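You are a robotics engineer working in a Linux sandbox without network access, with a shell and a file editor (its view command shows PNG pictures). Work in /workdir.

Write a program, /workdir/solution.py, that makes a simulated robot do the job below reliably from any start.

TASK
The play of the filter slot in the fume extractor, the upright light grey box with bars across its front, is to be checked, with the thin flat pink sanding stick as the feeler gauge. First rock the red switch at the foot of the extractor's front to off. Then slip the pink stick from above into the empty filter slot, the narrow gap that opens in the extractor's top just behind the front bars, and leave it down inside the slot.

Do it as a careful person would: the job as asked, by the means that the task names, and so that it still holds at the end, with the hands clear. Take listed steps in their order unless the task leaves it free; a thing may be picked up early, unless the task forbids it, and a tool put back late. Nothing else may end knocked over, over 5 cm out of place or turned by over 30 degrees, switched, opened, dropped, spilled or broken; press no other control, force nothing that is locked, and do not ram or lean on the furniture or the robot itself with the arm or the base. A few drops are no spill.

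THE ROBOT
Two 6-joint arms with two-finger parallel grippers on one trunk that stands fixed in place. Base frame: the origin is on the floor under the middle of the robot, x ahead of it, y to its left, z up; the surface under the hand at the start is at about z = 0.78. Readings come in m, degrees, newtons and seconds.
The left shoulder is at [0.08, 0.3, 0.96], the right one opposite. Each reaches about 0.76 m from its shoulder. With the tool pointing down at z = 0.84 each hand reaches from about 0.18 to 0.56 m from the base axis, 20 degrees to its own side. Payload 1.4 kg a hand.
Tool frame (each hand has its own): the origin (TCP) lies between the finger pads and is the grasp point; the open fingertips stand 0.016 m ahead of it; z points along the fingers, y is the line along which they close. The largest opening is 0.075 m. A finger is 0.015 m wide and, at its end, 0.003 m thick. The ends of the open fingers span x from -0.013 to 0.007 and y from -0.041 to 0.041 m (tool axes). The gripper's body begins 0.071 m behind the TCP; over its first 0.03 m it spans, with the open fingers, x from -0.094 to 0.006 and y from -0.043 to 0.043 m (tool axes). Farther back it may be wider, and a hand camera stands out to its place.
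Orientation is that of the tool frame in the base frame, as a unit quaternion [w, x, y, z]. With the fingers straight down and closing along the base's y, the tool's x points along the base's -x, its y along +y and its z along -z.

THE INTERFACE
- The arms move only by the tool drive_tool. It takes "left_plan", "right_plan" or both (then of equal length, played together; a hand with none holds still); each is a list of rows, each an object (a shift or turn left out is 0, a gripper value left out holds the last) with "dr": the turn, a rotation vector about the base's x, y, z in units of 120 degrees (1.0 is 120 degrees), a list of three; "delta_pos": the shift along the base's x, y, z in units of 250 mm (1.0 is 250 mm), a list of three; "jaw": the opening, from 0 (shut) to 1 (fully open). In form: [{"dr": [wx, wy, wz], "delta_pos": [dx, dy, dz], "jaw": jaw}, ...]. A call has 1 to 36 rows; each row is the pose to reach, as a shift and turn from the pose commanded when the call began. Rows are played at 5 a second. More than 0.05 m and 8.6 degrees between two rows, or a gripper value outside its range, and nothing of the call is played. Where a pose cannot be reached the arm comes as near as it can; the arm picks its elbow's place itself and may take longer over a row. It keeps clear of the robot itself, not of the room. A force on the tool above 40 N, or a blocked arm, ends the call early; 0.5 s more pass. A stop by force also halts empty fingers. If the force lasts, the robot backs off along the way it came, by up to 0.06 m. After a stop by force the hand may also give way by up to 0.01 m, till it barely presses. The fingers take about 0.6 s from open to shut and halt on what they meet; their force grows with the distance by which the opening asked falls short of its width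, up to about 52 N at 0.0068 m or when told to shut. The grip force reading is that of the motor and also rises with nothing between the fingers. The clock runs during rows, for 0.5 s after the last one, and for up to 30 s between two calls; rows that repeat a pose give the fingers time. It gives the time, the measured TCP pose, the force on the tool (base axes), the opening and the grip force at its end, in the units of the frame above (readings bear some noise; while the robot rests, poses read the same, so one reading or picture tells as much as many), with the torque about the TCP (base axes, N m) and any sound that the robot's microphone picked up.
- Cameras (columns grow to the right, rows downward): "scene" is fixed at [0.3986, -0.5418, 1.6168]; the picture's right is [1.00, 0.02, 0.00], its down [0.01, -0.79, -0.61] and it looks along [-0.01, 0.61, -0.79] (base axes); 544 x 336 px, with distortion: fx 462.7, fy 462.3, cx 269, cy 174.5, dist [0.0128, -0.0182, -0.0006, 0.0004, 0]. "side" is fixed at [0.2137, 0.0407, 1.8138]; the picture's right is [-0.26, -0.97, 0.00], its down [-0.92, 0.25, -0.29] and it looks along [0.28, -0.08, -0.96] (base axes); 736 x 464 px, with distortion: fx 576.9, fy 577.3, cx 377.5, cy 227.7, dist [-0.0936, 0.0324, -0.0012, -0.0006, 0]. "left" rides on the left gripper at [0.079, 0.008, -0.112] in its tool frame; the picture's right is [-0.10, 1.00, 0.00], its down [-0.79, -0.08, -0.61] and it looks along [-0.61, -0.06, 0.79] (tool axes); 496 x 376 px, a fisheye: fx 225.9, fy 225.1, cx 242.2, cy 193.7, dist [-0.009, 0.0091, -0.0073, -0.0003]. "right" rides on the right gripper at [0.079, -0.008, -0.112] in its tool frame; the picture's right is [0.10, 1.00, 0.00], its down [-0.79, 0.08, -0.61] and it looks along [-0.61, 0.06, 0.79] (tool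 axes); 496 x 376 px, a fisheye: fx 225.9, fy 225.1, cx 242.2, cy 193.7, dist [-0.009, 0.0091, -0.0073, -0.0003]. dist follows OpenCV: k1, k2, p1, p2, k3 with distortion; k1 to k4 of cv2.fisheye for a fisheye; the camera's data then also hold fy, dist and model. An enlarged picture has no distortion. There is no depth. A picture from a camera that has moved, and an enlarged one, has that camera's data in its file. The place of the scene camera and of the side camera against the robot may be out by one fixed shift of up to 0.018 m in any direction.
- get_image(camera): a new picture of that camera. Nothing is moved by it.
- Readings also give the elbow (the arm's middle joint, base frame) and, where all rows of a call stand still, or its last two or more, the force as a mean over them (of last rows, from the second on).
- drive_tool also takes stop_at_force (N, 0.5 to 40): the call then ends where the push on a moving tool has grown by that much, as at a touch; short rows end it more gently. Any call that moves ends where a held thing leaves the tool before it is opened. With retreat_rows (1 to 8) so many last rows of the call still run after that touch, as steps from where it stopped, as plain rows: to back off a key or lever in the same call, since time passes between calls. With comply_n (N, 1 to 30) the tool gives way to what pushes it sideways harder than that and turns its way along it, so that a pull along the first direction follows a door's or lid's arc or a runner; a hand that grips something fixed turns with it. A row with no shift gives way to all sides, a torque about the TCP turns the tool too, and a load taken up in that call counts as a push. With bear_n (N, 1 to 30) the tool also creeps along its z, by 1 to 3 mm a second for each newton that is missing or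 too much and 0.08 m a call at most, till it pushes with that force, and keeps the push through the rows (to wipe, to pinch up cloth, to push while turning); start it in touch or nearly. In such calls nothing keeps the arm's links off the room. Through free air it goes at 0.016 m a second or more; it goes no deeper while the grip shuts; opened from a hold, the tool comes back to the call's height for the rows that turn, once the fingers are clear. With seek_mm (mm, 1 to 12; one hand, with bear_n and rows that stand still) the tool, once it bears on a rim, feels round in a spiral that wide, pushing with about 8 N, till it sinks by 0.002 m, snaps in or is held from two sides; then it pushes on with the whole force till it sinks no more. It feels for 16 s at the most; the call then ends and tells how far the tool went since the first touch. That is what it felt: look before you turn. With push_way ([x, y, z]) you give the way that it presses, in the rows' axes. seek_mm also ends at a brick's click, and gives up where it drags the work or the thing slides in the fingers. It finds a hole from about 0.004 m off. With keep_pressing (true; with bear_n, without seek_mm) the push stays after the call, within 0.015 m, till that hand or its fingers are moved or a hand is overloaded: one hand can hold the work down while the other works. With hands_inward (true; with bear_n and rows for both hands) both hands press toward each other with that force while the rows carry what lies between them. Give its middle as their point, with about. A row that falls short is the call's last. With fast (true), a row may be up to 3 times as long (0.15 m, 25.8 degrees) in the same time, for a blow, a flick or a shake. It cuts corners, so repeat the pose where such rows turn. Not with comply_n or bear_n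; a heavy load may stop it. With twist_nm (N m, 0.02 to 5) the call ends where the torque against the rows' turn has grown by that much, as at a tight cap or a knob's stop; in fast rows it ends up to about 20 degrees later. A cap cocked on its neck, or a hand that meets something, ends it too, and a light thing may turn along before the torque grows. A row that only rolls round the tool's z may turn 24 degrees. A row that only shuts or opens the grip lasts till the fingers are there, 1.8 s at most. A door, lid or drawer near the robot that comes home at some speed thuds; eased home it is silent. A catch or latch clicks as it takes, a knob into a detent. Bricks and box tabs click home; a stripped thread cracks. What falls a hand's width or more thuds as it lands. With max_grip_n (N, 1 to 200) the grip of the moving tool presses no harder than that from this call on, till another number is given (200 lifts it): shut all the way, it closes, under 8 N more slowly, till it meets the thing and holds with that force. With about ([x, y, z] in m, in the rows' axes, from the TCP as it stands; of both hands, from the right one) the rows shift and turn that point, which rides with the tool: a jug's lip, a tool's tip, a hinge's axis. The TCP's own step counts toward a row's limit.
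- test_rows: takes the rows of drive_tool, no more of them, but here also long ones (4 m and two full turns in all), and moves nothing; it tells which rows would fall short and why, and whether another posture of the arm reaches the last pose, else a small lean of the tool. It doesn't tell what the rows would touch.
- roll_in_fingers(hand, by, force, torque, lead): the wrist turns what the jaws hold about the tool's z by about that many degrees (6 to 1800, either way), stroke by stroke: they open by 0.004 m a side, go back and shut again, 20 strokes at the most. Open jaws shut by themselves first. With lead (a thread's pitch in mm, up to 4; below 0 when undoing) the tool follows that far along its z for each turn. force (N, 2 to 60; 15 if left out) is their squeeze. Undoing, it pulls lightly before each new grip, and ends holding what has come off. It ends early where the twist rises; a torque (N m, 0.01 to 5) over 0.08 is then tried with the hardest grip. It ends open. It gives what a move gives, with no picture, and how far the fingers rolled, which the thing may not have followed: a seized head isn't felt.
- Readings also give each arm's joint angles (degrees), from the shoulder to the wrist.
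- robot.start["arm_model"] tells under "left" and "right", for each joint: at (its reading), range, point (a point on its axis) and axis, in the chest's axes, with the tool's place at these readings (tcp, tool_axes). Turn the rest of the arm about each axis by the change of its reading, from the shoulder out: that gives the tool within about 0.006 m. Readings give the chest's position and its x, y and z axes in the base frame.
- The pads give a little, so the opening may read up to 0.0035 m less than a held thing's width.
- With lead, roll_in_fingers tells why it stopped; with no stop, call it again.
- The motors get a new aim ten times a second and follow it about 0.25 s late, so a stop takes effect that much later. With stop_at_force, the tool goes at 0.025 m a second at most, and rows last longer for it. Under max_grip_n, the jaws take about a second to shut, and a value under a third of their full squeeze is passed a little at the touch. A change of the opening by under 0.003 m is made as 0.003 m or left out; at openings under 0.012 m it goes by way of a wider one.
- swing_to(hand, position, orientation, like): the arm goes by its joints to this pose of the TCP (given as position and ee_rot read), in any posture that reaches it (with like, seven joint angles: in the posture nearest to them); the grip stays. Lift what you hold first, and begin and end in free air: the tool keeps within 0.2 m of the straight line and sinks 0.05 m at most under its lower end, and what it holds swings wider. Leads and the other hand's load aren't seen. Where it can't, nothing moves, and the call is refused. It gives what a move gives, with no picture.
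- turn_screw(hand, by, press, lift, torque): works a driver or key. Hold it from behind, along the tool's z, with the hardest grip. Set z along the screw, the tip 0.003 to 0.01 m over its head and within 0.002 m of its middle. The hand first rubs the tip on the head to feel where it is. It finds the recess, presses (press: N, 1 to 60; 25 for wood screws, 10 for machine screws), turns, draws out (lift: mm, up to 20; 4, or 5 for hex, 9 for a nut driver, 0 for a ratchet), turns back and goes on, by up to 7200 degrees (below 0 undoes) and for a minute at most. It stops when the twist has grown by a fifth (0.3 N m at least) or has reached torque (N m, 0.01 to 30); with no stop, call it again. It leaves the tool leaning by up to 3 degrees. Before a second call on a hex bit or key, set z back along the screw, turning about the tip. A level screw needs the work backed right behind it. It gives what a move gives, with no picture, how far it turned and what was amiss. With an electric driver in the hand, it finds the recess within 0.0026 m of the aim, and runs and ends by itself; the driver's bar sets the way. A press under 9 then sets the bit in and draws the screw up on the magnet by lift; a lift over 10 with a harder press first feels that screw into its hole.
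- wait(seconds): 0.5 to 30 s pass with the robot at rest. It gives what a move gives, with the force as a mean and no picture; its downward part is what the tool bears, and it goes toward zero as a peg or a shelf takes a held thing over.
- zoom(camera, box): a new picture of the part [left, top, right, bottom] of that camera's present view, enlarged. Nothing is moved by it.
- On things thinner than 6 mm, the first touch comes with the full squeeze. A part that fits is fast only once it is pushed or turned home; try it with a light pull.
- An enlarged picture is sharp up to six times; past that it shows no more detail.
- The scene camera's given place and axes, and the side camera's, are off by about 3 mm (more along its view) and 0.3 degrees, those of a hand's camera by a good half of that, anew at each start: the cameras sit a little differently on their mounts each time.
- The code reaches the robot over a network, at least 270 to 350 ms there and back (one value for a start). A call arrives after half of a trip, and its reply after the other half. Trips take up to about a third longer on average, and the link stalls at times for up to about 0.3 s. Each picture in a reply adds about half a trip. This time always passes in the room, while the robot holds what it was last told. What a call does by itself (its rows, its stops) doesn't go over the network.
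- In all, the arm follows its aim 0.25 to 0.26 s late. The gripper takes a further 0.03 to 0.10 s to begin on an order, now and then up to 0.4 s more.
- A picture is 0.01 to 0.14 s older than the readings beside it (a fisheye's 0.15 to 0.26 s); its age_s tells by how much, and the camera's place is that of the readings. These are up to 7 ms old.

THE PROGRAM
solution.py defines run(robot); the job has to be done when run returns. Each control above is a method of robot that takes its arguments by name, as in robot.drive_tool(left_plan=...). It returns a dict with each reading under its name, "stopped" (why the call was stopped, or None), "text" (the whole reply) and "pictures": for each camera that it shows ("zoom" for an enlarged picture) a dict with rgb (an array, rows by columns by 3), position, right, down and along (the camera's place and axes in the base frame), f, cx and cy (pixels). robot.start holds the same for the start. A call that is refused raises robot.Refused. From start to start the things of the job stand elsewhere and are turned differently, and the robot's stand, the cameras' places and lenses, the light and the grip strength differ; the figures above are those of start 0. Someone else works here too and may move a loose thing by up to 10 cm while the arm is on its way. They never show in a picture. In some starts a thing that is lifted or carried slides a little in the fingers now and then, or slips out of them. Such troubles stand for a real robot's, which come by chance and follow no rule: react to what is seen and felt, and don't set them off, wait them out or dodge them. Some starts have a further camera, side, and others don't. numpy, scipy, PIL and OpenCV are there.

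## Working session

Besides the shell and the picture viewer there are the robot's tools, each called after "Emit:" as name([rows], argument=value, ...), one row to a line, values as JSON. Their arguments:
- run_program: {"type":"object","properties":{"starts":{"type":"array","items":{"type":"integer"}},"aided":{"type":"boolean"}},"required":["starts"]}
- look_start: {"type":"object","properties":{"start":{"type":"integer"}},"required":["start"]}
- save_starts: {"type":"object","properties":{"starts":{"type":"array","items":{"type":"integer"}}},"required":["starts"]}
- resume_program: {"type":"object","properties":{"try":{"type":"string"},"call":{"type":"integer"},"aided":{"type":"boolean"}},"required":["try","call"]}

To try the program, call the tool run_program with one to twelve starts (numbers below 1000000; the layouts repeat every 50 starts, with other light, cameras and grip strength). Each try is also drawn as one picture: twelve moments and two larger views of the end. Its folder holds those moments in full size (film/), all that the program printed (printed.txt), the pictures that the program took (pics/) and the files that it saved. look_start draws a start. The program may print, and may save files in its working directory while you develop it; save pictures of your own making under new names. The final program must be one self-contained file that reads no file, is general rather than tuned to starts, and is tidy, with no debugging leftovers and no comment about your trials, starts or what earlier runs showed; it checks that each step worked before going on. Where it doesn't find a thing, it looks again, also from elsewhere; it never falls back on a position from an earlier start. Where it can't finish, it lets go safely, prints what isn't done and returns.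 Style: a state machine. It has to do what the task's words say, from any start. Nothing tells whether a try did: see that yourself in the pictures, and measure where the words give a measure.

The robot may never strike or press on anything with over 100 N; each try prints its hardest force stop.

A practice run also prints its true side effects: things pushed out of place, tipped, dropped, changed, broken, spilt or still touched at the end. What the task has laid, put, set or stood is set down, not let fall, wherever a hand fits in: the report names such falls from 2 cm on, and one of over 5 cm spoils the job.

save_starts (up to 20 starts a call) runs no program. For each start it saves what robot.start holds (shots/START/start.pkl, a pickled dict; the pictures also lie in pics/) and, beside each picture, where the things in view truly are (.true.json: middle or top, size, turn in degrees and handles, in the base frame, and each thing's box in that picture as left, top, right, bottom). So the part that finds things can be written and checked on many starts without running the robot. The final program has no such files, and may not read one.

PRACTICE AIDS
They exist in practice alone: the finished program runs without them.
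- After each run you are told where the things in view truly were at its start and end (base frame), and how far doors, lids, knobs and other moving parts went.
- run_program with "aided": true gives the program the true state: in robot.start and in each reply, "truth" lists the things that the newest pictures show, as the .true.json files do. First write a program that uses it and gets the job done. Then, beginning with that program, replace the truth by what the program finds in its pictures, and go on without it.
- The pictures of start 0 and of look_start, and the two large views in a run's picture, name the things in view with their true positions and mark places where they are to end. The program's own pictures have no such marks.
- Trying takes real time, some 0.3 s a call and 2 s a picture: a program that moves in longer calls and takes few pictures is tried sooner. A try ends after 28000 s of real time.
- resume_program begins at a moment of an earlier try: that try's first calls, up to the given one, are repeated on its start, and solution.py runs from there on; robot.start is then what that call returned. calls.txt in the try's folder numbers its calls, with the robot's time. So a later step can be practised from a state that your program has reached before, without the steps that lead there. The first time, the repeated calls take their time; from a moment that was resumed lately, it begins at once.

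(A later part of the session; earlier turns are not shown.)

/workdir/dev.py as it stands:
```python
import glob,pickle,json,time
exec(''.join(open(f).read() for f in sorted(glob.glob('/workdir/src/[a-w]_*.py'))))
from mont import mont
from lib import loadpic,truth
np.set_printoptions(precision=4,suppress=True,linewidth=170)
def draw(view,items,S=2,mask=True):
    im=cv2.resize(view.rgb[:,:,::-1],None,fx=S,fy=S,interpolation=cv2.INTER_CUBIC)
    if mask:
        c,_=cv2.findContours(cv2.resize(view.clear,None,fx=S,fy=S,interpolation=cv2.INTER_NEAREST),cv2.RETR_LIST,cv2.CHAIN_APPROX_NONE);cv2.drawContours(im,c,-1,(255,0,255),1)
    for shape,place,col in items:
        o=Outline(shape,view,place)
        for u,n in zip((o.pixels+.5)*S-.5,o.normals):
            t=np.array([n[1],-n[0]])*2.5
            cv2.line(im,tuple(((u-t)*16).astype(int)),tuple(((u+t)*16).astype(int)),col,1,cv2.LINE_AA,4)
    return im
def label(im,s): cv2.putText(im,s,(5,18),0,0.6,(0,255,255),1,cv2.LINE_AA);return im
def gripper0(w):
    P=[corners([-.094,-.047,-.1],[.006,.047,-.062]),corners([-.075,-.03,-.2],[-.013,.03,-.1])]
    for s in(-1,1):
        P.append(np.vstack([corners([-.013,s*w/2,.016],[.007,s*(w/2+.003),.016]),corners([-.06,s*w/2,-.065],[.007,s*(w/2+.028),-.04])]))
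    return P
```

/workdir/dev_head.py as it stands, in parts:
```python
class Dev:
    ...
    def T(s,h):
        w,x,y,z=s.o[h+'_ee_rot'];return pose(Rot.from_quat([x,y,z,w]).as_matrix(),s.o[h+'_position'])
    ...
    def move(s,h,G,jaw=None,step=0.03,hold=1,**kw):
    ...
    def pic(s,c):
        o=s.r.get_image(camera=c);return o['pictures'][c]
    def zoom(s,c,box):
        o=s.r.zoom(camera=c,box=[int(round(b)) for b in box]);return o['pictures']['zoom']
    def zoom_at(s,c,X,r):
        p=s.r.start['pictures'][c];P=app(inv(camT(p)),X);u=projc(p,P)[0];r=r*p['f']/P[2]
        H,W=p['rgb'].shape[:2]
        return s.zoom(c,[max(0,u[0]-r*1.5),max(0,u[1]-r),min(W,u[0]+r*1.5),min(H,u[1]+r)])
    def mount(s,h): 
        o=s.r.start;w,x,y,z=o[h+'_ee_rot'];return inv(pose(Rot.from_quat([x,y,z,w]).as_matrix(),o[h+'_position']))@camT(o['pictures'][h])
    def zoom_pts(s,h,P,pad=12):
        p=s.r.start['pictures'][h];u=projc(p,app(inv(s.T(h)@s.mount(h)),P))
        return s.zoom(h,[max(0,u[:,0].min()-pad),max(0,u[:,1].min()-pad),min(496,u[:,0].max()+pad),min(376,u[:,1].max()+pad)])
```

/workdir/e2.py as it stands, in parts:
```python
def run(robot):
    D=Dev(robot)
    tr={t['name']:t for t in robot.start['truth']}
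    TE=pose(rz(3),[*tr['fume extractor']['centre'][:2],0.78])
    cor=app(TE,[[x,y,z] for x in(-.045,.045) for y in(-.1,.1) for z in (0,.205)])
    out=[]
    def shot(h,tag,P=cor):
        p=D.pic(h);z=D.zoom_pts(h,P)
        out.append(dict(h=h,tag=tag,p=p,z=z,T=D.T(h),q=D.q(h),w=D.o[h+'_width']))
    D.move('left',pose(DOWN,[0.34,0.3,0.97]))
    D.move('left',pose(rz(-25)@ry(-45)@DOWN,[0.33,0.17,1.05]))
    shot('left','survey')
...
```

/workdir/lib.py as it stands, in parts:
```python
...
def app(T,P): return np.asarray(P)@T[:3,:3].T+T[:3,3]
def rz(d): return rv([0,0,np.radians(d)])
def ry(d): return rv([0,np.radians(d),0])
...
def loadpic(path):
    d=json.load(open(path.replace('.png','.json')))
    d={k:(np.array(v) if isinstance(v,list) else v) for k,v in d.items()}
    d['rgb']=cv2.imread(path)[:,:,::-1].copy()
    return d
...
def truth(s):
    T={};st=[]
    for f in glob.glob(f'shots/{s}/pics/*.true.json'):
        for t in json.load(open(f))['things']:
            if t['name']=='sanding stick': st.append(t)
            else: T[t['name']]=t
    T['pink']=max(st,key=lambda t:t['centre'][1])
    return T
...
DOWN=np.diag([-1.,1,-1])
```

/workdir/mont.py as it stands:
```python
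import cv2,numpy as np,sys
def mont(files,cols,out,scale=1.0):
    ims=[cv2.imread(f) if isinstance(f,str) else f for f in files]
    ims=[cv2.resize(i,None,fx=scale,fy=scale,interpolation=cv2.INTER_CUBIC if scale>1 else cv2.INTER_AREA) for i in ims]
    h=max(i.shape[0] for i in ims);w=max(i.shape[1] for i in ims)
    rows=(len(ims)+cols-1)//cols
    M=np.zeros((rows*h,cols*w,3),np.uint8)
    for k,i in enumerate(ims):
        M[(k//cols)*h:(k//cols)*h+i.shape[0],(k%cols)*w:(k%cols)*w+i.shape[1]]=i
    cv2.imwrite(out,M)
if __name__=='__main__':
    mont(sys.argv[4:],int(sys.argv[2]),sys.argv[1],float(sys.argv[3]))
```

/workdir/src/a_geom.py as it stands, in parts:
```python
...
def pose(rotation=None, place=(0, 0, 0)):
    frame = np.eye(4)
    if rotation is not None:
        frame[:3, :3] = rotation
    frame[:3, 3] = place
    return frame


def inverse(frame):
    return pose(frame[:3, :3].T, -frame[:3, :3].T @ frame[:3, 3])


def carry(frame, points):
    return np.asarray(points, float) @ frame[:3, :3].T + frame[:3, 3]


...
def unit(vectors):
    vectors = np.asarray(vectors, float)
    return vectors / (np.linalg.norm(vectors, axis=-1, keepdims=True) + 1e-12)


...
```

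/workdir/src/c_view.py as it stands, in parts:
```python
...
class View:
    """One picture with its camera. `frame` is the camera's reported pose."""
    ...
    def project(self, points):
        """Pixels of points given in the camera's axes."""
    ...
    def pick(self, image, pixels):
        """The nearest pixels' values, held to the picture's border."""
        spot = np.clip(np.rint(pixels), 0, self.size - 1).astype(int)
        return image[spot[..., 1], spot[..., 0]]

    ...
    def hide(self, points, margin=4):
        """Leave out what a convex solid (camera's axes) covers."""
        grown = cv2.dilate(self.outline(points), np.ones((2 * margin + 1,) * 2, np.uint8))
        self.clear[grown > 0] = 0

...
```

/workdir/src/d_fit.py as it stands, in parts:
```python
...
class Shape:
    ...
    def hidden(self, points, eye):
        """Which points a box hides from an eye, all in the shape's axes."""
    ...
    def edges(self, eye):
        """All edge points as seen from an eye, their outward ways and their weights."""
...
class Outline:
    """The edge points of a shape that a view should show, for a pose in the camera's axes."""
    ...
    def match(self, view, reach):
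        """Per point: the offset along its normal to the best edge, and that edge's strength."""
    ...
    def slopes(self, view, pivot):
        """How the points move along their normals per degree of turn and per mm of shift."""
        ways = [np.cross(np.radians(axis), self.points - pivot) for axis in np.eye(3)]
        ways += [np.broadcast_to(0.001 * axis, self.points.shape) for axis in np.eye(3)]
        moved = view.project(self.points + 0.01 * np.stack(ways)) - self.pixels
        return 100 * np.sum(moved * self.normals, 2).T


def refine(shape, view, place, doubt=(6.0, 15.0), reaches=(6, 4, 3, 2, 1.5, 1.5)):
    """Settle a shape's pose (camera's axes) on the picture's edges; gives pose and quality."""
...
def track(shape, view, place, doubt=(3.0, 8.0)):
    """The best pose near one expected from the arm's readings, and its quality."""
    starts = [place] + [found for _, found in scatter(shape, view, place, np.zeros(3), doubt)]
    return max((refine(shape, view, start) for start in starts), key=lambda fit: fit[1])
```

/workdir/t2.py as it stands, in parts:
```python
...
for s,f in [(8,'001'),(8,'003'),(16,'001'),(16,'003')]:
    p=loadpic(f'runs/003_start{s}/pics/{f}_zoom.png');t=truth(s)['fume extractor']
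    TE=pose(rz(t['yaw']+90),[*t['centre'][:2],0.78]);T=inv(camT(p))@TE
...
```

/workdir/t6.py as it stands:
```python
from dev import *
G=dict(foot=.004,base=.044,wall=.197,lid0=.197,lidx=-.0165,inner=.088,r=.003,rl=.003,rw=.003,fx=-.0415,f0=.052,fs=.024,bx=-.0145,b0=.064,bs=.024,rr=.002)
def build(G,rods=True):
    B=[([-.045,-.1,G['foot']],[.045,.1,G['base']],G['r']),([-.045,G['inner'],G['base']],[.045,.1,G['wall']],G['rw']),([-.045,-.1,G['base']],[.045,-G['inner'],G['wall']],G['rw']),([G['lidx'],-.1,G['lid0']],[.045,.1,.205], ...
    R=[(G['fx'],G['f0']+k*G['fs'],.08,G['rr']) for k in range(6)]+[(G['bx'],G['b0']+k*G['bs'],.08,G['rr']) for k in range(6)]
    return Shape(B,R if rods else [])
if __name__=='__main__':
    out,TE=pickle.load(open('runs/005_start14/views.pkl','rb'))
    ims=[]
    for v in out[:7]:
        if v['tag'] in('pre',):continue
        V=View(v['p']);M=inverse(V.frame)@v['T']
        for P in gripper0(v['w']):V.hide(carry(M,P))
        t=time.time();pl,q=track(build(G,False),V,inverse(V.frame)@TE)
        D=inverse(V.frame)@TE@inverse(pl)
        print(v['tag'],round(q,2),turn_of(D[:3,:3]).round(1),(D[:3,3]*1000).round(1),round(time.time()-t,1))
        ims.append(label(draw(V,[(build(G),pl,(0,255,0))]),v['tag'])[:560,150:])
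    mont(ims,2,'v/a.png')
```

View /workdir/v/a.png

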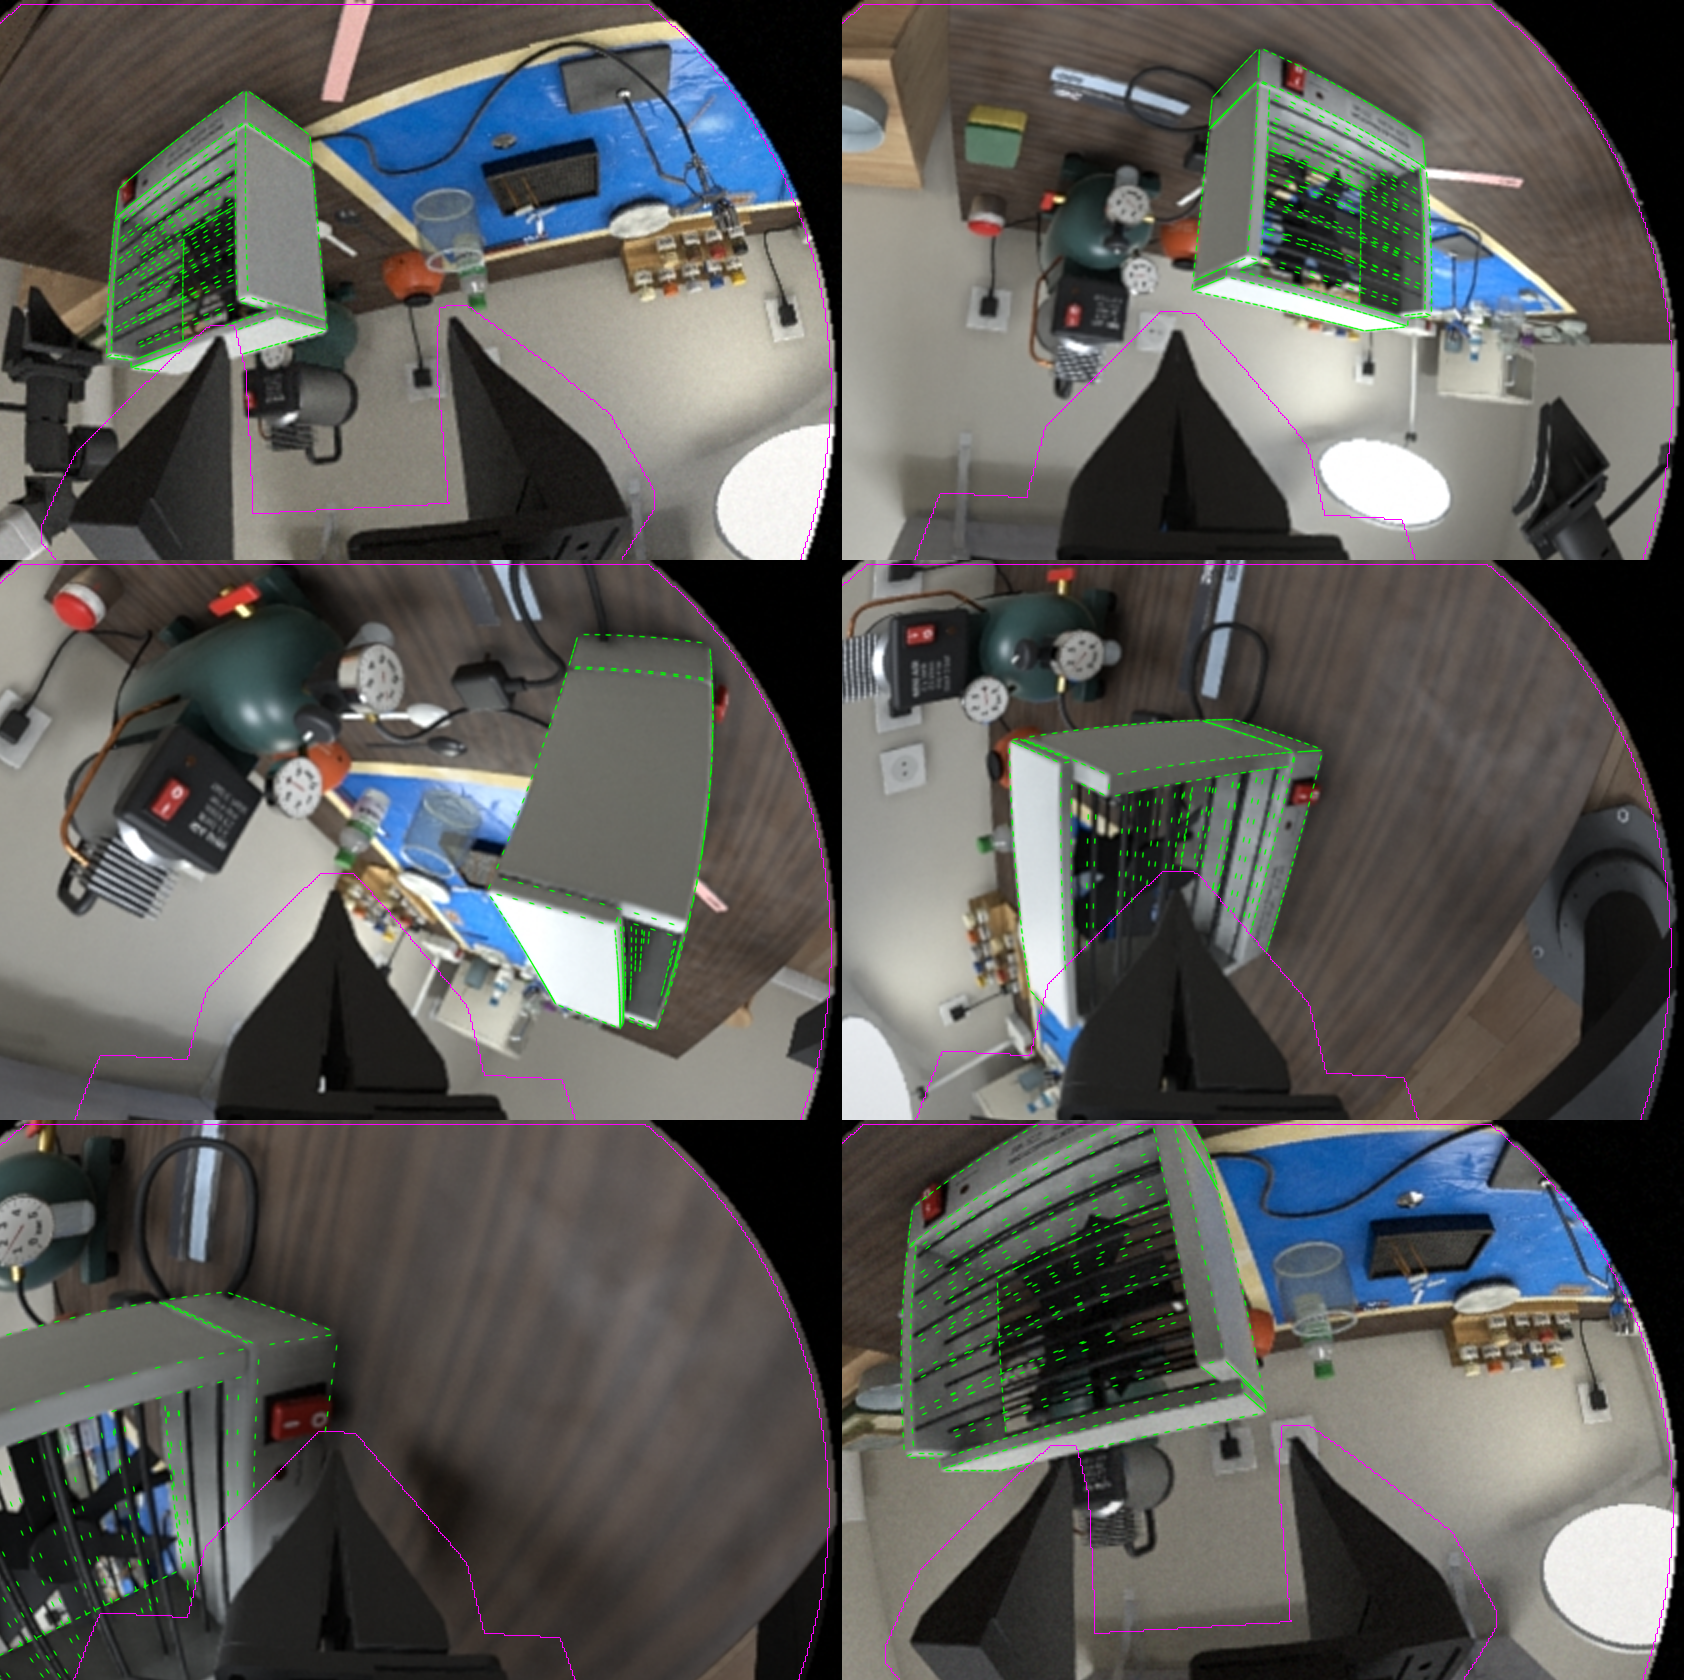

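```bash
cd /workdir; cat > t7.py <<'E'
from t6 import *
views=[]
for s in (9,14,20):
    out,TE=pickle.load(open(f'runs/005_start{s}/views.pkl','rb'))
    for v in out:
        V=View(v['p']);M=inverse(V.frame)@v['T']
        for P in gripper0(v['w']):V.hide(carry(M,P))
        pl,q=track(build(G,False),V,inverse(V.frame)@TE)
        views.append([V,pl,f"{s}{v['tag']}"])
        if v['z']['f']>300:
            Z=View(v['z'])
            for P in gripper0(v['w']):Z.hide(carry(M,P))
            p2,q2=refine(build(G,False),Z,pl,doubt=(1,2));views.append([Z,p2,f"{s}{v['tag']}z"])
for s,f in [(8,'001'),(8,'003'),(16,'001'),(16,'003')]:
    V=View(loadpic(f'runs/003_start{s}/pics/{f}_zoom.png'));t=truth(s)['fume extractor']
    TE=pose(rz(3),[*t['centre'][:2],0.78]);pl,q=track(build(G,False),V,inverse(V.frame)@TE,(0.3,12));views.append([V,pl,f'{s}_{f}'])
def joint(G,keys,rods,reach):
    H=np.zeros((len(keys),)*2);b=np.zeros(len(keys));S=build(G,rods)
    Ss=[build({**G,k:G[k]+1e-6},rods) for k in keys];Q=[]
    for w in views:
        V,pl,_=w
        pl,q=refine(S,V,pl,reaches=(reach,reach));w[1]=pl;Q.append(q)
        o=Outline(S,V,pl);off,sure=o.match(V,reach);J=o.slopes(V,pl[:3,3]);eye=inverse(pl)[:3,3]
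        K=np.stack([np.sum((V.project(carry(pl,s.edges(eye)[0][o.keep]))-o.pixels)*o.normals,1)*1000 if len(s.core)==len(S.core) else 0*off for s in Ss],1)
        K=np.clip(K,-10,10)
        wt=o.weight*sure/(1+(off/(0.5*reach))**2)**2
        A=(J.T*wt)@J+1e-3*np.eye(6);B=(J.T*wt)@K
        H+=(K.T*wt)@K-B.T@np.linalg.solve(A,B);b+=(K.T*wt)@off-B.T@np.linalg.solve(A,(J.T*wt)@off)
    d=np.linalg.solve(H+np.eye(len(keys)),b)
    for k,x in zip(keys,d):G[k]+=x/1000
    print({k:round(float(G[k])*1000,2) for k in keys},np.mean(Q).round(3))
if __name__=='__main__':
    for k in G:G[k]+=1.7e-5
    for it in range(8): joint(G,['foot','base','wall','lid0','lidx','inner','r','rl','rw'],False,3 if it<4 else 2)
    xs=np.arange(-.05,.05,.0005);zs=np.arange(.04,.2,.0005);acc=np.zeros((len(zs),len(xs)));cnt=acc+3
    X,Z=np.meshgrid(xs,zs);S=build(G,False)
    for V,pl,n in views:
        g=np.log(V.smooth.mean(2)+10);eye=inverse(pl)[:3,3]
        for y in np.linspace(-.08,.08,9):
            P=np.stack([X.ravel(),X.ravel()*0+y,Z.ravel()],1);ac=unit(np.cross([0,1,0],eye-P))*0.003
            u=[V.project(carry(pl,P+k*ac)) for k in(-1,0,1)]
            ok=~S.hidden(P,eye)&(V.pick(V.clear,u[1])>0)
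            a,b_,c=[V.pick(g,x) for x in u]
            acc+=(np.clip(np.minimum(a,c)-b_,-.3,.6)*ok).reshape(acc.shape);cnt+=ok.reshape(acc.shape)
    m=cv2.GaussianBlur(acc/cnt,(0,0),1);pk=(m==cv2.dilate(m,np.ones((15,15))))&(m>0.02)
    for i,j in sorted(zip(*np.nonzero(pk)),key=lambda a:(a[1]//20,a[0])):print(round(xs[j],4),round(zs[i],4),round(m[i,j],2))
    cv2.imwrite('v/a.png',cv2.resize(np.clip((m[::-1]+.1)*700,0,255).astype(np.uint8),None,fx=2,fy=2))
    pickle.dump(G,open('G.pkl','wb'))
E
time python3 t7.py
```

```text
{'foot': 2.66, 'base': 42.89, 'wall': 196.59, 'lid0': 197.02, 'lidx': -16.75, 'inner': 88.08, 'r': 2.4, 'rl': 2.21, 'rw': 2.76} 0.654
{'foot': 1.8, 'base': 42.15, 'wall': 196.27, 'lid0': 197.03, 'lidx': -17.0, 'inner': 88.22, 'r': 1.98, 'rl': 1.63, 'rw': 2.41} 0.685
{'foot': 1.13, 'base': 41.62, 'wall': 195.94, 'lid0': 196.91, 'lidx': -17.11, 'inner': 88.33, 'r': 2.0, 'rl': 1.51, 'rw': 2.11} 0.699
{'foot': 0.88, 'base': 41.41, 'wall': 195.77, 'lid0': 196.77, 'lidx': -17.15, 'inner': 88.39, 'r': 2.08, 'rl': 1.53, 'rw': 1.98} 0.708
{'foot': 0.8, 'base': 41.34, 'wall': 195.75, 'lid0': 196.71, 'lidx': -17.12, 'inner': 88.41, 'r': 2.21, 'rl': 1.51, 'rw': 1.99} 0.714
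{'foot': 0.77, 'base': 41.29, 'wall': 195.67, 'lid0': 196.69, 'lidx': -17.1, 'inner': 88.44, 'r': 2.27, 'rl': 1.45, 'rw': 1.96} 0.716
{'foot': 0.75, 'base': 41.27, 'wall': 195.67, 'lid0': 196.65, 'lidx': -17.08, 'inner': 88.44, 'r': 2.32, 'rl': 1.47, 'rw': 1.97} 0.716
{'foot': 0.74, 'base': 41.25, 'wall': 195.67, 'lid0': 196.63, 'lidx': -17.08, 'inner': 88.44, 'r': 2.36, 'rl': 1.48, 'rw': 1.98} 0.716
-0.0425 0.0565 0.47
-0.042 0.087 0.17
-0.05 0.093 0.09
-0.042 0.118 0.14
-0.042 0.149 0.08
-0.0425 0.1805 0.11
-0.048 0.1825 0.06
-0.0315 0.1 0.03
-0.035 0.112 0.04
-0.034 0.176 0.06
-0.0245 0.103 0.03
-0.022 0.122 0.07
-0.0225 0.1525 0.11
-0.03 0.156 0.04
-0.0245 0.162 0.04
-0.027 0.1725 0.04
-0.0255 0.198 0.03
-0.0155 0.0565 0.29
-0.0145 0.0865 0.22
-0.015 0.1175 0.12
-0.0155 0.1495 0.09
-0.015 0.181 0.08
-0.019 0.196 0.04
-0.0065 0.112 0.04
-0.008 0.1935 0.05
0.006 0.179 0.05
0.009 0.189 0.13
0.001 0.191 0.05
0.01 0.045 0.05
0.0175 0.1765 0.07
0.0395 0.144 0.08
0.0395 0.1565 0.15
0.044 0.0555 0.04
0.0405 0.069 0.07
0.04 0.0815 0.06
0.041 0.0945 0.04
0.0435 0.1295 0.11
0.0405 0.1685 0.21
0.0415 0.181 0.21
0.0495 0.1815 0.23
0.0485 0.199 0.03
real	0m45.690s
user	1m8.590s
sys	0m1.430s
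```

```bash
cd /workdir; cat > e3.py <<'E'
def run(robot):
    D=Dev(robot)
    D.move('left',pose(DOWN,[0.30,0.3,0.97]))
    D.move('right',pose(DOWN,[0.30,-0.3,0.97]),jaw=0)
    D.move('left',pose(ry(-80)@DOWN,[0.42,0.08,1.1]),jaw=0.25)
    M=D.mount('right')
    Rm=rz(35)@ry(-60)@DOWN@rz(-25)
    D.move('right',pose(Rm,np.array([.39,-.17,1.1])-Rm@M[:3,3]))
    T=D.T('left')
    p=D.pic('right')
    z=D.zoom_pts('right',app(T,[[x,0,z] for x in(-.03,.02) for z in (-.05,.025)]))
    zl=D.zoom('left',[192,130,292,230])
    z2=D.zoom_at('side',T[:3,3],0.05)
    z3=D.zoom_at('scene',T[:3,3],0.08)
    pickle.dump((p,z,zl,z2,z3,T,D.T('right'),D.o),open('views.pkl','wb'))
E
cat lib.py dev_head.py e3.py > solution.py
```

```text
(no output)
```

Emit:
run_program(starts=[20])

```text
start 20: the program ran to its end; ended at 14 s after 9 calls; force stops 0; side effects: none; picture: runs/006_start20/film.png
truly, at the start (base frame, m): extractor switch middle [0.527, -0.163, 0.803], turned to 12.0 degrees (shut -12.0, open 12.0); sanding stick middle [0.494, 0.194, 0.783], turned -40.0 degrees; extractor filter slot top [0.546, -0.094, 0.824], turned -87.0 degrees; fume extractor cord middle [0.626, -0.222, 0.807]; airbrush needle stop middle [0.645, 0.295, 0.939], turned to 0.0 degrees (shut 0.0, open 270.0); fume extractor middle [0.574, -0.093, 0.882], turned -87.0 degrees; sanding stick middle [0.655, -0.274, 0.783], turned -90.0 degrees; extractor rotor middle [0.587, -0.092, 0.899], turned to 0.1 degrees (shut 0.0, open 360.0); airbrush holder middle [0.677, 0.315, 0.852], turned -90.0 degrees; sanding stick middle [0.685, -0.27, 0.783], turned -92.0 degrees; airbrush middle [0.691, 0.345, 0.908], turned -134.0 degrees; airbrush trigger middle [0.705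, 0.354, 0.919], turned to -0.0 degrees (shut 0.0, open 22.0); fume extractor plug middle [0.697, -0.161, 0.801], turned -83.0 degrees; pressure knob middle [0.745, -0.23, 0.916], turned to 150.0 degrees (shut 0.0, open 300.0); braided air hose middle [0.675, 0.074, 0.799]; airbrush cup lid middle [0.73, 0.175, 0.785], turned -90.0 degrees
truly, at the end (base frame, m): extractor switch middle [0.527, -0.163, 0.803], turned to 12.0 degrees (shut -12.0, open 12.0); sanding stick middle [0.494, 0.194, 0.783], turned -40.0 degrees; extractor filter slot top [0.546, -0.094, 0.824], turned -87.0 degrees; extractor rotor middle [0.587, -0.092, 0.899], turned to 0.1 degrees (shut 0.0, open 360.0); fume extractor middle [0.574, -0.093, 0.882], turned -87.0 degrees; airbrush needle stop middle [0.645, 0.295, 0.939], turned to 0.0 degrees (shut 0.0, open 270.0); fume extractor cord middle [0.626, -0.222, 0.807]; pressure knob middle [0.745, -0.23, 0.916], turned to 150.0 degrees (shut 0.0, open 300.0); fume extractor plug middle [0.697, -0.161, 0.801], turned -83.0 degrees; braided air hose middle [0.675, 0.074, 0.799]; compressor switch middle [0.812, -0.254, 0.995], turned to 12.0 degrees (shut -12.0, open 12.0); sanding stick middle [0.655, -0.274, 0.783], turned -90.0 degrees; airbrush trigger middle [0.705, 0.354, 0.919], turned to -0.0 degrees (shut 0.0, open 22.0); sanding stick middle [0.685, -0.27, 0.783], turned -92.0 degrees; airbrush middle [0.691, 0.345, 0.908], turned -134.0 degrees
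truly, parts that move: extractor switch turns from -12 (shut) to 12 (open) degrees: 12 at the start, 12 to 12 on the way, 12 at the end; airbrush needle stop turns from 0 (shut) to 270 (open) degrees: 0 at the start, 0 to 0 on the way, 0 at the end; extractor rotor turns from 0 (shut) to 360 (open) degrees: 0.1 at the start, 0.1 to 0.1 on the way, 0.1 at the end; airbrush trigger turns from 0 (shut) to 22 (open) degrees: -0 at the start, -0 to -0 on the way, -0 at the end; pressure knob turns from 0 (shut) to 300 (open) degrees: 150 at the start, 150 to 150 on the way, 150 at the end; tank drain lever turns from 0 (shut) to 90 (open) degrees: 0 at the start, 0 to 0 on the way, 0 at the end; compressor switch turns from -12 (shut) to 12 (open) degrees: 12 at the start, 12 to 12 on the way, 12 at the end
left t 1.9 err [2.9 0.3 1.2] [ 0.1 -0.1 -0.5] F [3.2, -1.4, 0.1] w 0.075 None []
right t 4.0 err [3.3 0.8 0.4] [ 0.3 -0.3  0.3] F [1.8, 0.0, 1.0] w 0.0 None []
left t 7.4 err [-2.8  1.4  0.2] [-0.8  0.5 -0.3] F [-0.7, 1.3, 0.9] w 0.0192 None []
right t 10.9 err [-4.2 -4.9 -0.7] [-0.2  0.9 -1. ] F [-2.5, -2.6, -2.5] w 0.0 None []
```

```bash
cd /workdir; cat > t8.py <<'E'
from dev import *
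p,z,zl,z2,z3,T,TR,o=pickle.load(open('runs/006_start20/views.pkl','rb'))
ims=[]
for a,y in ((p,-.0095),(z,-.0095),(zl,0.0095),(z3,-.0095)):
    V=View(a);S=1.6;im=cv2.resize((255*(V.rgb[:,:,::-1]/255.)**.6).astype(np.uint8),None,fx=S,fy=S,interpolation=cv2.INTER_CUBIC)
    for x in np.arange(-.03,.021,.01):
        for zz in np.arange(-.05,.021,.01):
            u=(V.project(carry(inverse(V.frame)@T,[x,y,zz]))+.5)*S
            cv2.circle(im,tuple(u.astype(int)),2,(0,0,255) if abs(x)<1e-6 and abs(zz)<1e-6 else (0,255,0),-1)
    ims.append(im)
mont(ims,2,'v/a.png')
E
python3 t8.py
```

```text
(no output)
```

View /workdir/v/a.png

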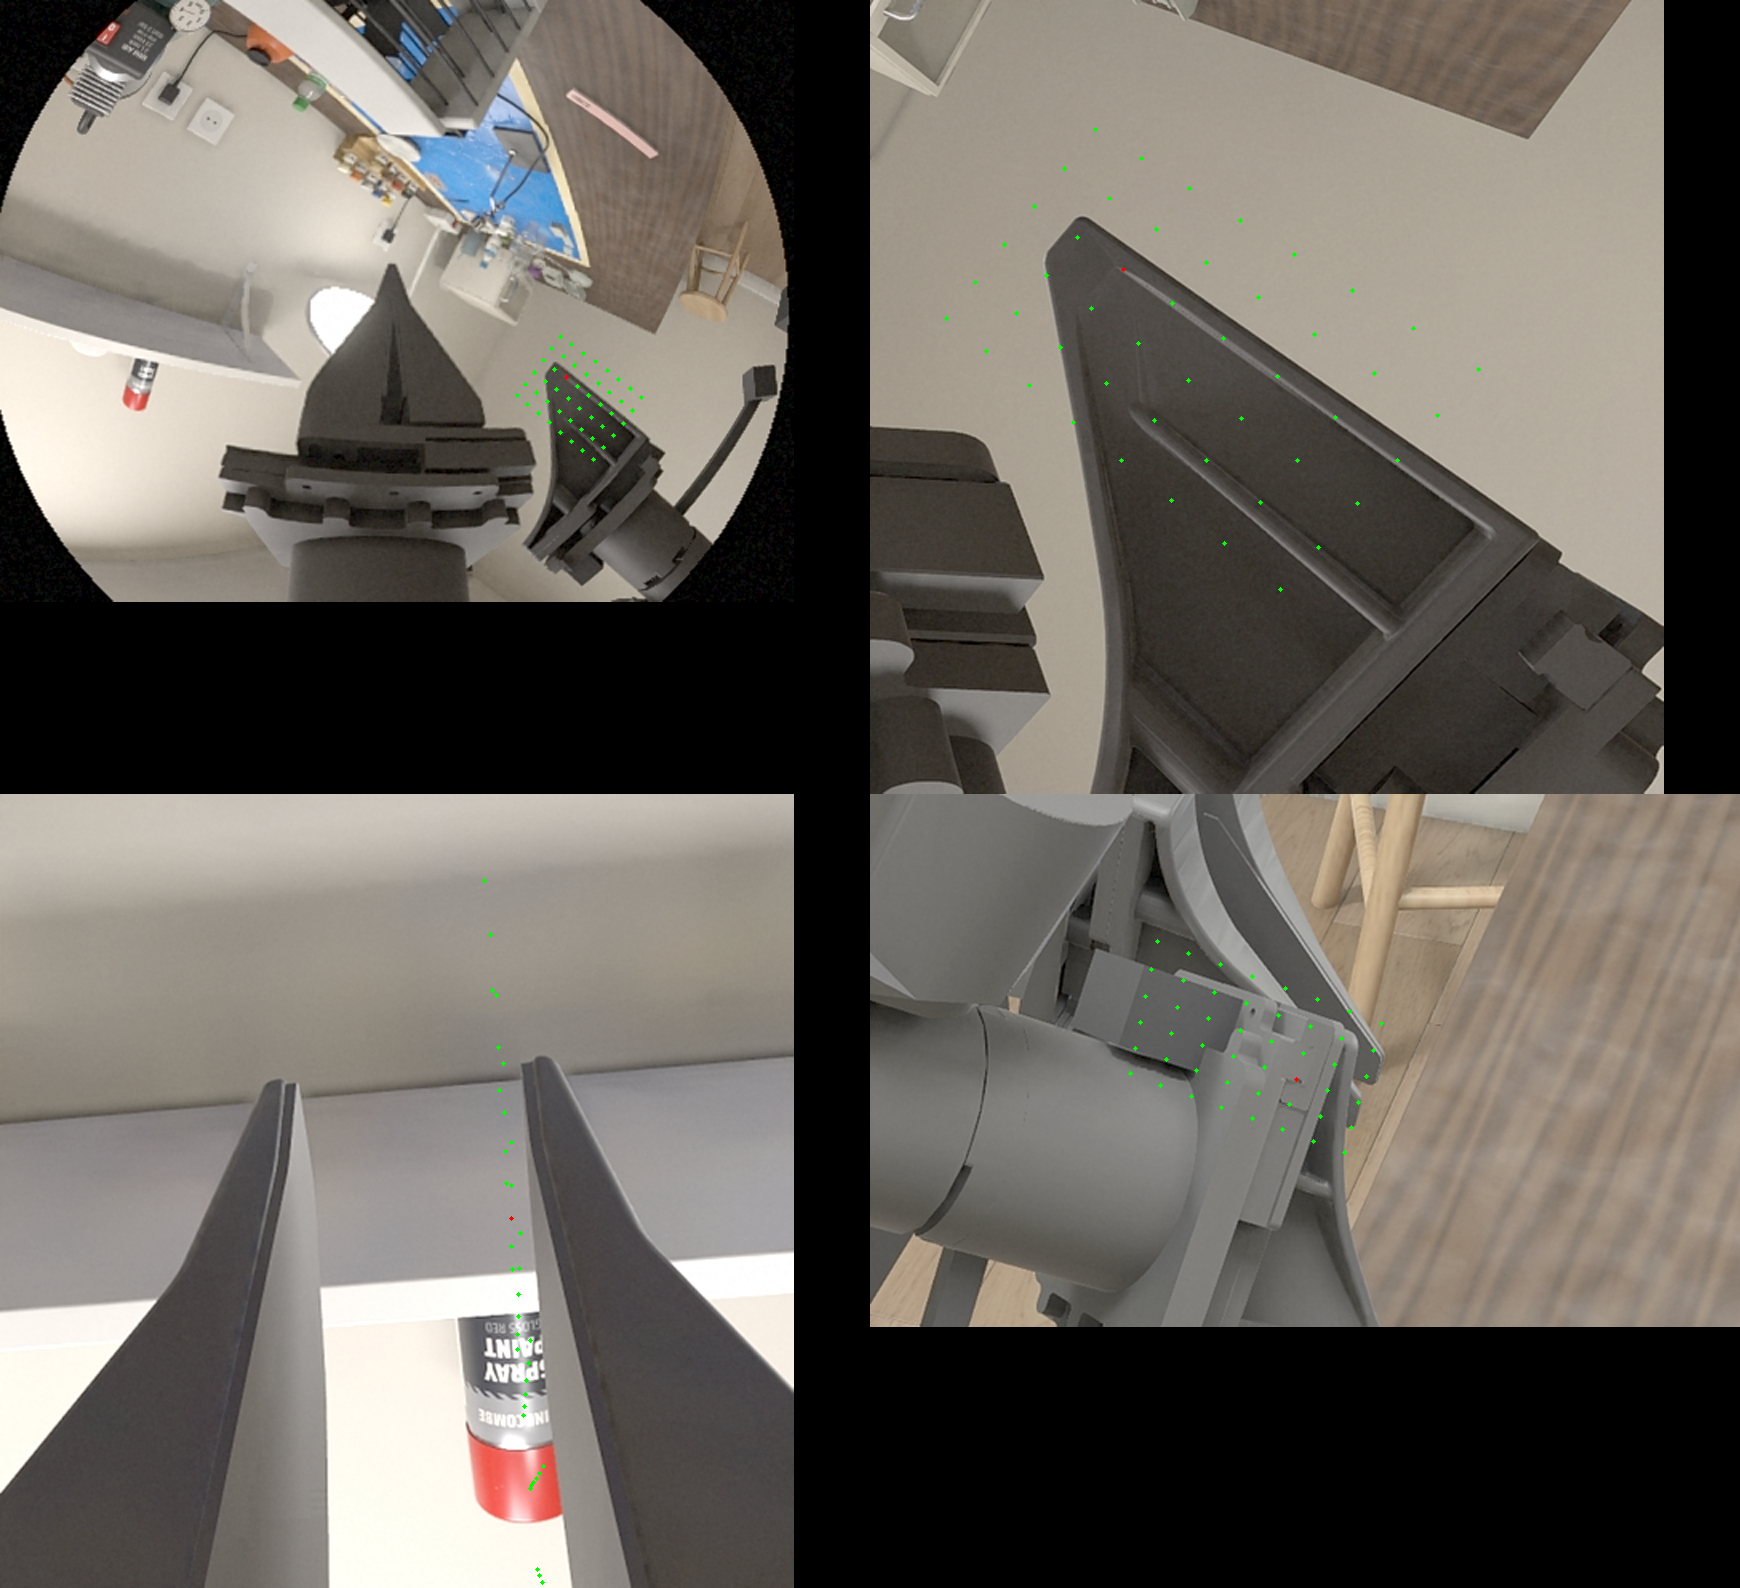

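```bash
cd /workdir; cat > e4.py <<'E'
def run(robot):
    D=Dev(robot)
    np.set_printoptions(precision=1,suppress=True,linewidth=170)
    D.move('left',pose(DOWN,[0.38,0.2,0.83]),jaw=0.5)
    P0=D.T('left')[:3,3];c=np.zeros(3);L=[]
    def step(d,**kw):
        nonlocal c
        c=c+d
        D.o=robot.drive_tool(left_plan=[{'delta_pos':list(np.array(d)/250)}]*2,**kw)
        L.append(f"{c} {(D.T('left')[:3,3]-P0)*1000} {D.o['left_force']} {D.o['stopped']}")
    for a in range(3):
        for s in (3,3,3,-3,-3,-3,-3,3):
            d=np.zeros(3);d[a]=s;step(d)
    L.append(str(P0*1000))
    step(np.array([0,0,-18.]))
    for k in range(9): step(np.array([0,0,-3.]))
    step(np.array([0,0,30.]))
    D.o=robot.drive_tool(left_plan=[{'delta_pos':[0,0,-k*4/250]} for k in range(1,11)],stop_at_force=6)
    L.append(D.o['text'][:420])
    L.append(str(D.T('left')[:3,3]))
    open('log.txt','w').write('\n'.join(L))
E
cat lib.py dev_head.py e4.py > solution.py
```

```text
(no output)
```

Emit:
run_program(starts=[16], aided=true)

```text
start 16: the program ran to its end; ended at 48 s after 37 calls; force stops 0; side effects: none; picture: runs/007_start16/film.png
truly, at the start (base frame, m): extractor switch middle [0.527, -0.163, 0.803], turned to 12.0 degrees (shut -12.0, open 12.0); sanding stick middle [0.475, -0.019, 0.783], turned -78.0 degrees; extractor filter slot top [0.546, -0.094, 0.824], turned -87.0 degrees; fume extractor cord middle [0.626, -0.222, 0.807]; airbrush needle stop middle [0.645, 0.295, 0.939], turned to 0.0 degrees (shut 0.0, open 270.0); fume extractor middle [0.574, -0.093, 0.882], turned -87.0 degrees; sanding stick middle [0.655, -0.274, 0.783], turned -90.0 degrees; extractor rotor middle [0.587, -0.092, 0.899], turned to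 0.1 degrees (shut 0.0, open 360.0); airbrush holder middle [0.677, 0.315, 0.852], turned -90.0 degrees; sanding stick middle [0.685, -0.27, 0.783], turned -92.0 degrees; airbrush middle [0.691, 0.345, 0.908], turned -134.0 degrees; airbrush trigger middle [0.705, 0.354, 0.919], turned to -0.0 degrees (shut 0.0, open 22.0); fume extractor plug middle [0.697, -0.161, 0.801], turned -83.0 degrees; pressure knob middle [0.745, -0.23, 0.916], turned to 150.0 degrees (shut 0.0, open 300.0); braided air hose middle [0.675, 0.074, 0.799]; airbrush cup lid middle [0.73, 0.175, 0.785], turned -90.0 degrees
truly, at the end (base frame, m): extractor switch middle [0.527, -0.163, 0.803], turned to 12.0 degrees (shut -12.0, open 12.0); sanding stick middle [0.475, -0.019, 0.783], turned -78.0 degrees; extractor filter slot top [0.546, -0.094, 0.824], turned -87.0 degrees; fume extractor cord middle [0.626, -0.222, 0.807]; fume extractor middle [0.574, -0.093, 0.882], turned -87.0 degrees; sanding stick middle [0.655, -0.274, 0.783], turned -90.0 degrees; extractor rotor middle [0.587, -0.092, 0.899], turned to 0.1 degrees (shut 0.0, open 360.0); sanding stick middle [0.685, -0.27, 0.783], turned -92.0 degrees; airbrush holder middle [0.677, 0.315, 0.852], turned -90.0 degrees; airbrush needle stop middle [0.645, 0.295, 0.939], turned to 0.0 degrees (shut 0.0, open 270.0); braided air hose middle [0.675, 0.074, 0.799]; fume extractor plug middle [0.697, -0.161, 0.801], turned -83.0 degrees; airbrush cup lid middle [0.73, 0.175, 0.785], turned -90.0 degrees; pressure knob middle [0.745, -0.23, 0.916], turned to 150.0 degrees (shut 0.0, open 300.0); airbrush middle [0.691, 0.345, 0.908], turned -134.0 degrees; airbrush trigger middle [0.705, 0.354, 0.919], turned to -0.0 degrees (shut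 0.0, open 22.0)
truly, parts that move: extractor switch turns from -12 (shut) to 12 (open) degrees: 12 at the start, 12 to 12 on the way, 12 at the end; airbrush needle stop turns from 0 (shut) to 270 (open) degrees: 0 at the start, 0 to 0 on the way, 0 at the end; extractor rotor turns from 0 (shut) to 360 (open) degrees: 0.1 at the start, 0.1 to 0.1 on the way, 0.1 at the end; airbrush trigger turns from 0 (shut) to 22 (open) degrees: -0 at the start, -0 to -0 on the way, -0 at the end; pressure knob turns from 0 (shut) to 300 (open) degrees: 150 at the start, 150 to 150 on the way, 150 at the end
left t 1.7 err [2.7 0.7 4. ] [-0.1 -0.5 -0.3] F [0.9, 0.2, 2.0] w 0.0382 None []
```

```bash
cd /workdir; cat runs/007_start16/log.txt
```

```text
[3. 0. 0.] [-1.1  0.5 -3. ] [-1.9, 0.8, -0.3] None
[6. 0. 0.] [ 1.7  0.  -2.4] [-3.6, 0.8, 0.6] None
[9. 0. 0.] [ 5.5 -0.8 -2.3] [-3.8, 1.1, 0.1] None
[6. 0. 0.] [ 5.5 -1.5 -2.2] [0.7, 0.2, 0.3] None
[3. 0. 0.] [ 0.1 -0.2 -5.2] [2.6, -0.7, 0.6] None
[0. 0. 0.] [-3.3  0.9 -6.8] [4.6, -1.6, -1.4] None
[-3.  0.  0.] [-6.   1.2 -7.2] [4.6, -0.4, -0.3] None
[0. 0. 0.] [-5.9  1.4 -7.1] [-0.9, -0.3, -0.7] None
[0. 3. 0.] [-5.7  2.6 -7.1] [0.8, 0.3, -1.5] None
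[0. 6. 0.] [-5.4  3.9 -7.1] [1.2, -1.8, -0.3] None
[0. 9. 0.] [-4.4  6.8 -6.9] [1.4, -0.8, -0.2] None
[0. 6. 0.] [-4.8  6.1 -7. ] [1.8, 0.2, -1.4] None
[0. 3. 0.] [-4.7  4.7 -6.9] [0.6, -0.1, -1.0] None
[0. 0. 0.] [-5.5  2.  -6.8] [-0.4, 1.4, -2.1] None
[ 0. -3.  0.] [-6.3 -1.2 -6.9] [-2.3, 0.6, -1.0] None
[0. 0. 0.] [-5.9 -0.1 -6.7] [-1.0, 0.4, -1.4] None
[0. 0. 3.] [-4.9 -0.2 -5.5] [-0.3, 0.3, -1.6] None
[0. 0. 6.] [-5.5 -0.3 -3.8] [0.2, 0.1, -2.2] None
[0. 0. 9.] [-5.6 -0.1 -1.4] [-0.9, -1.1, -1.9] None
[0. 0. 6.] [-5.2 -0.4 -1.5] [1.5, -0.8, -1.8] None
[0. 0. 3.] [-4.  -1.  -1.9] [0.7, -0.7, 0.2] None
[0. 0. 0.] [-1.9 -1.5 -2.6] [1.4, -0.6, 0.4] None
[ 0.  0. -3.] [-2.  -1.1 -4.4] [0.6, -0.6, 1.1] None
[0. 0. 0.] [-2.2 -1.4 -4.3] [-0.2, 0.1, -0.6] None
[382.7 200.7 834. ]
[  0.   0. -18.] [ -0.5  -2.5 -17.5] [0.3, -0.7, 1.5] None
[  0.   0. -21.] [ -0.2  -2.5 -20.8] [-0.6, 0.9, 0.4] None
[  0.   0. -24.] [ -0.6  -2.3 -23.4] [-1.9, 0.2, 1.2] None
[  0.   0. -27.] [ -1.4  -2.1 -25.7] [0.1, 0.5, 1.7] None
[  0.   0. -30.] [ -0.4  -1.9 -29. ] [-0.3, 0.4, 1.9] None
[  0.   0. -33.] [ -0.8  -2.1 -31.7] [0.1, 0.8, 2.8] None
[  0.   0. -36.] [ -1.1  -1.9 -35.1] [-0.8, -0.2, 1.4] None
[  0.   0. -39.] [ -0.4  -1.8 -38.1] [0.6, -0.6, 2.2] None
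[  0.   0. -42.] [ -0.3  -1.7 -38.2] [-1.0, 0.0, 3.4] None
[  0.   0. -45.] [ -0.1  -1.3 -38.4] [-3.7, -0.1, 5.0] None
[  0.   0. -15.] [ -9.1   0.6 -26.6] [0.4, 0.0, -2.5] None
t: 47.5
left_position: [0.3811, 0.1996, 0.7963]
left_ee_rot: [0.002, 0.001, 1.0, -0.001]
left_force: [1.8, -1.2, 0.3]
left_moment: [0.0, -0.01, 0.02]
left_width: 0.0382
left_grip_force: 0.1
left_joint angles: [15.4, 34.3, 0.0, 103.6, 41.9, 89.9, 15.3]
left_elbow: [0.2229, 0.2548, 1.178]
right_position: [0.398, -0.3, 0.8856]
right_ee_rot: [0.004, -0.004, 1.0, -0.003]
right_force: [-0.2, 0.0, 0.2]
right_moment: [-0.01,
[0.4 0.2 0.8]
```

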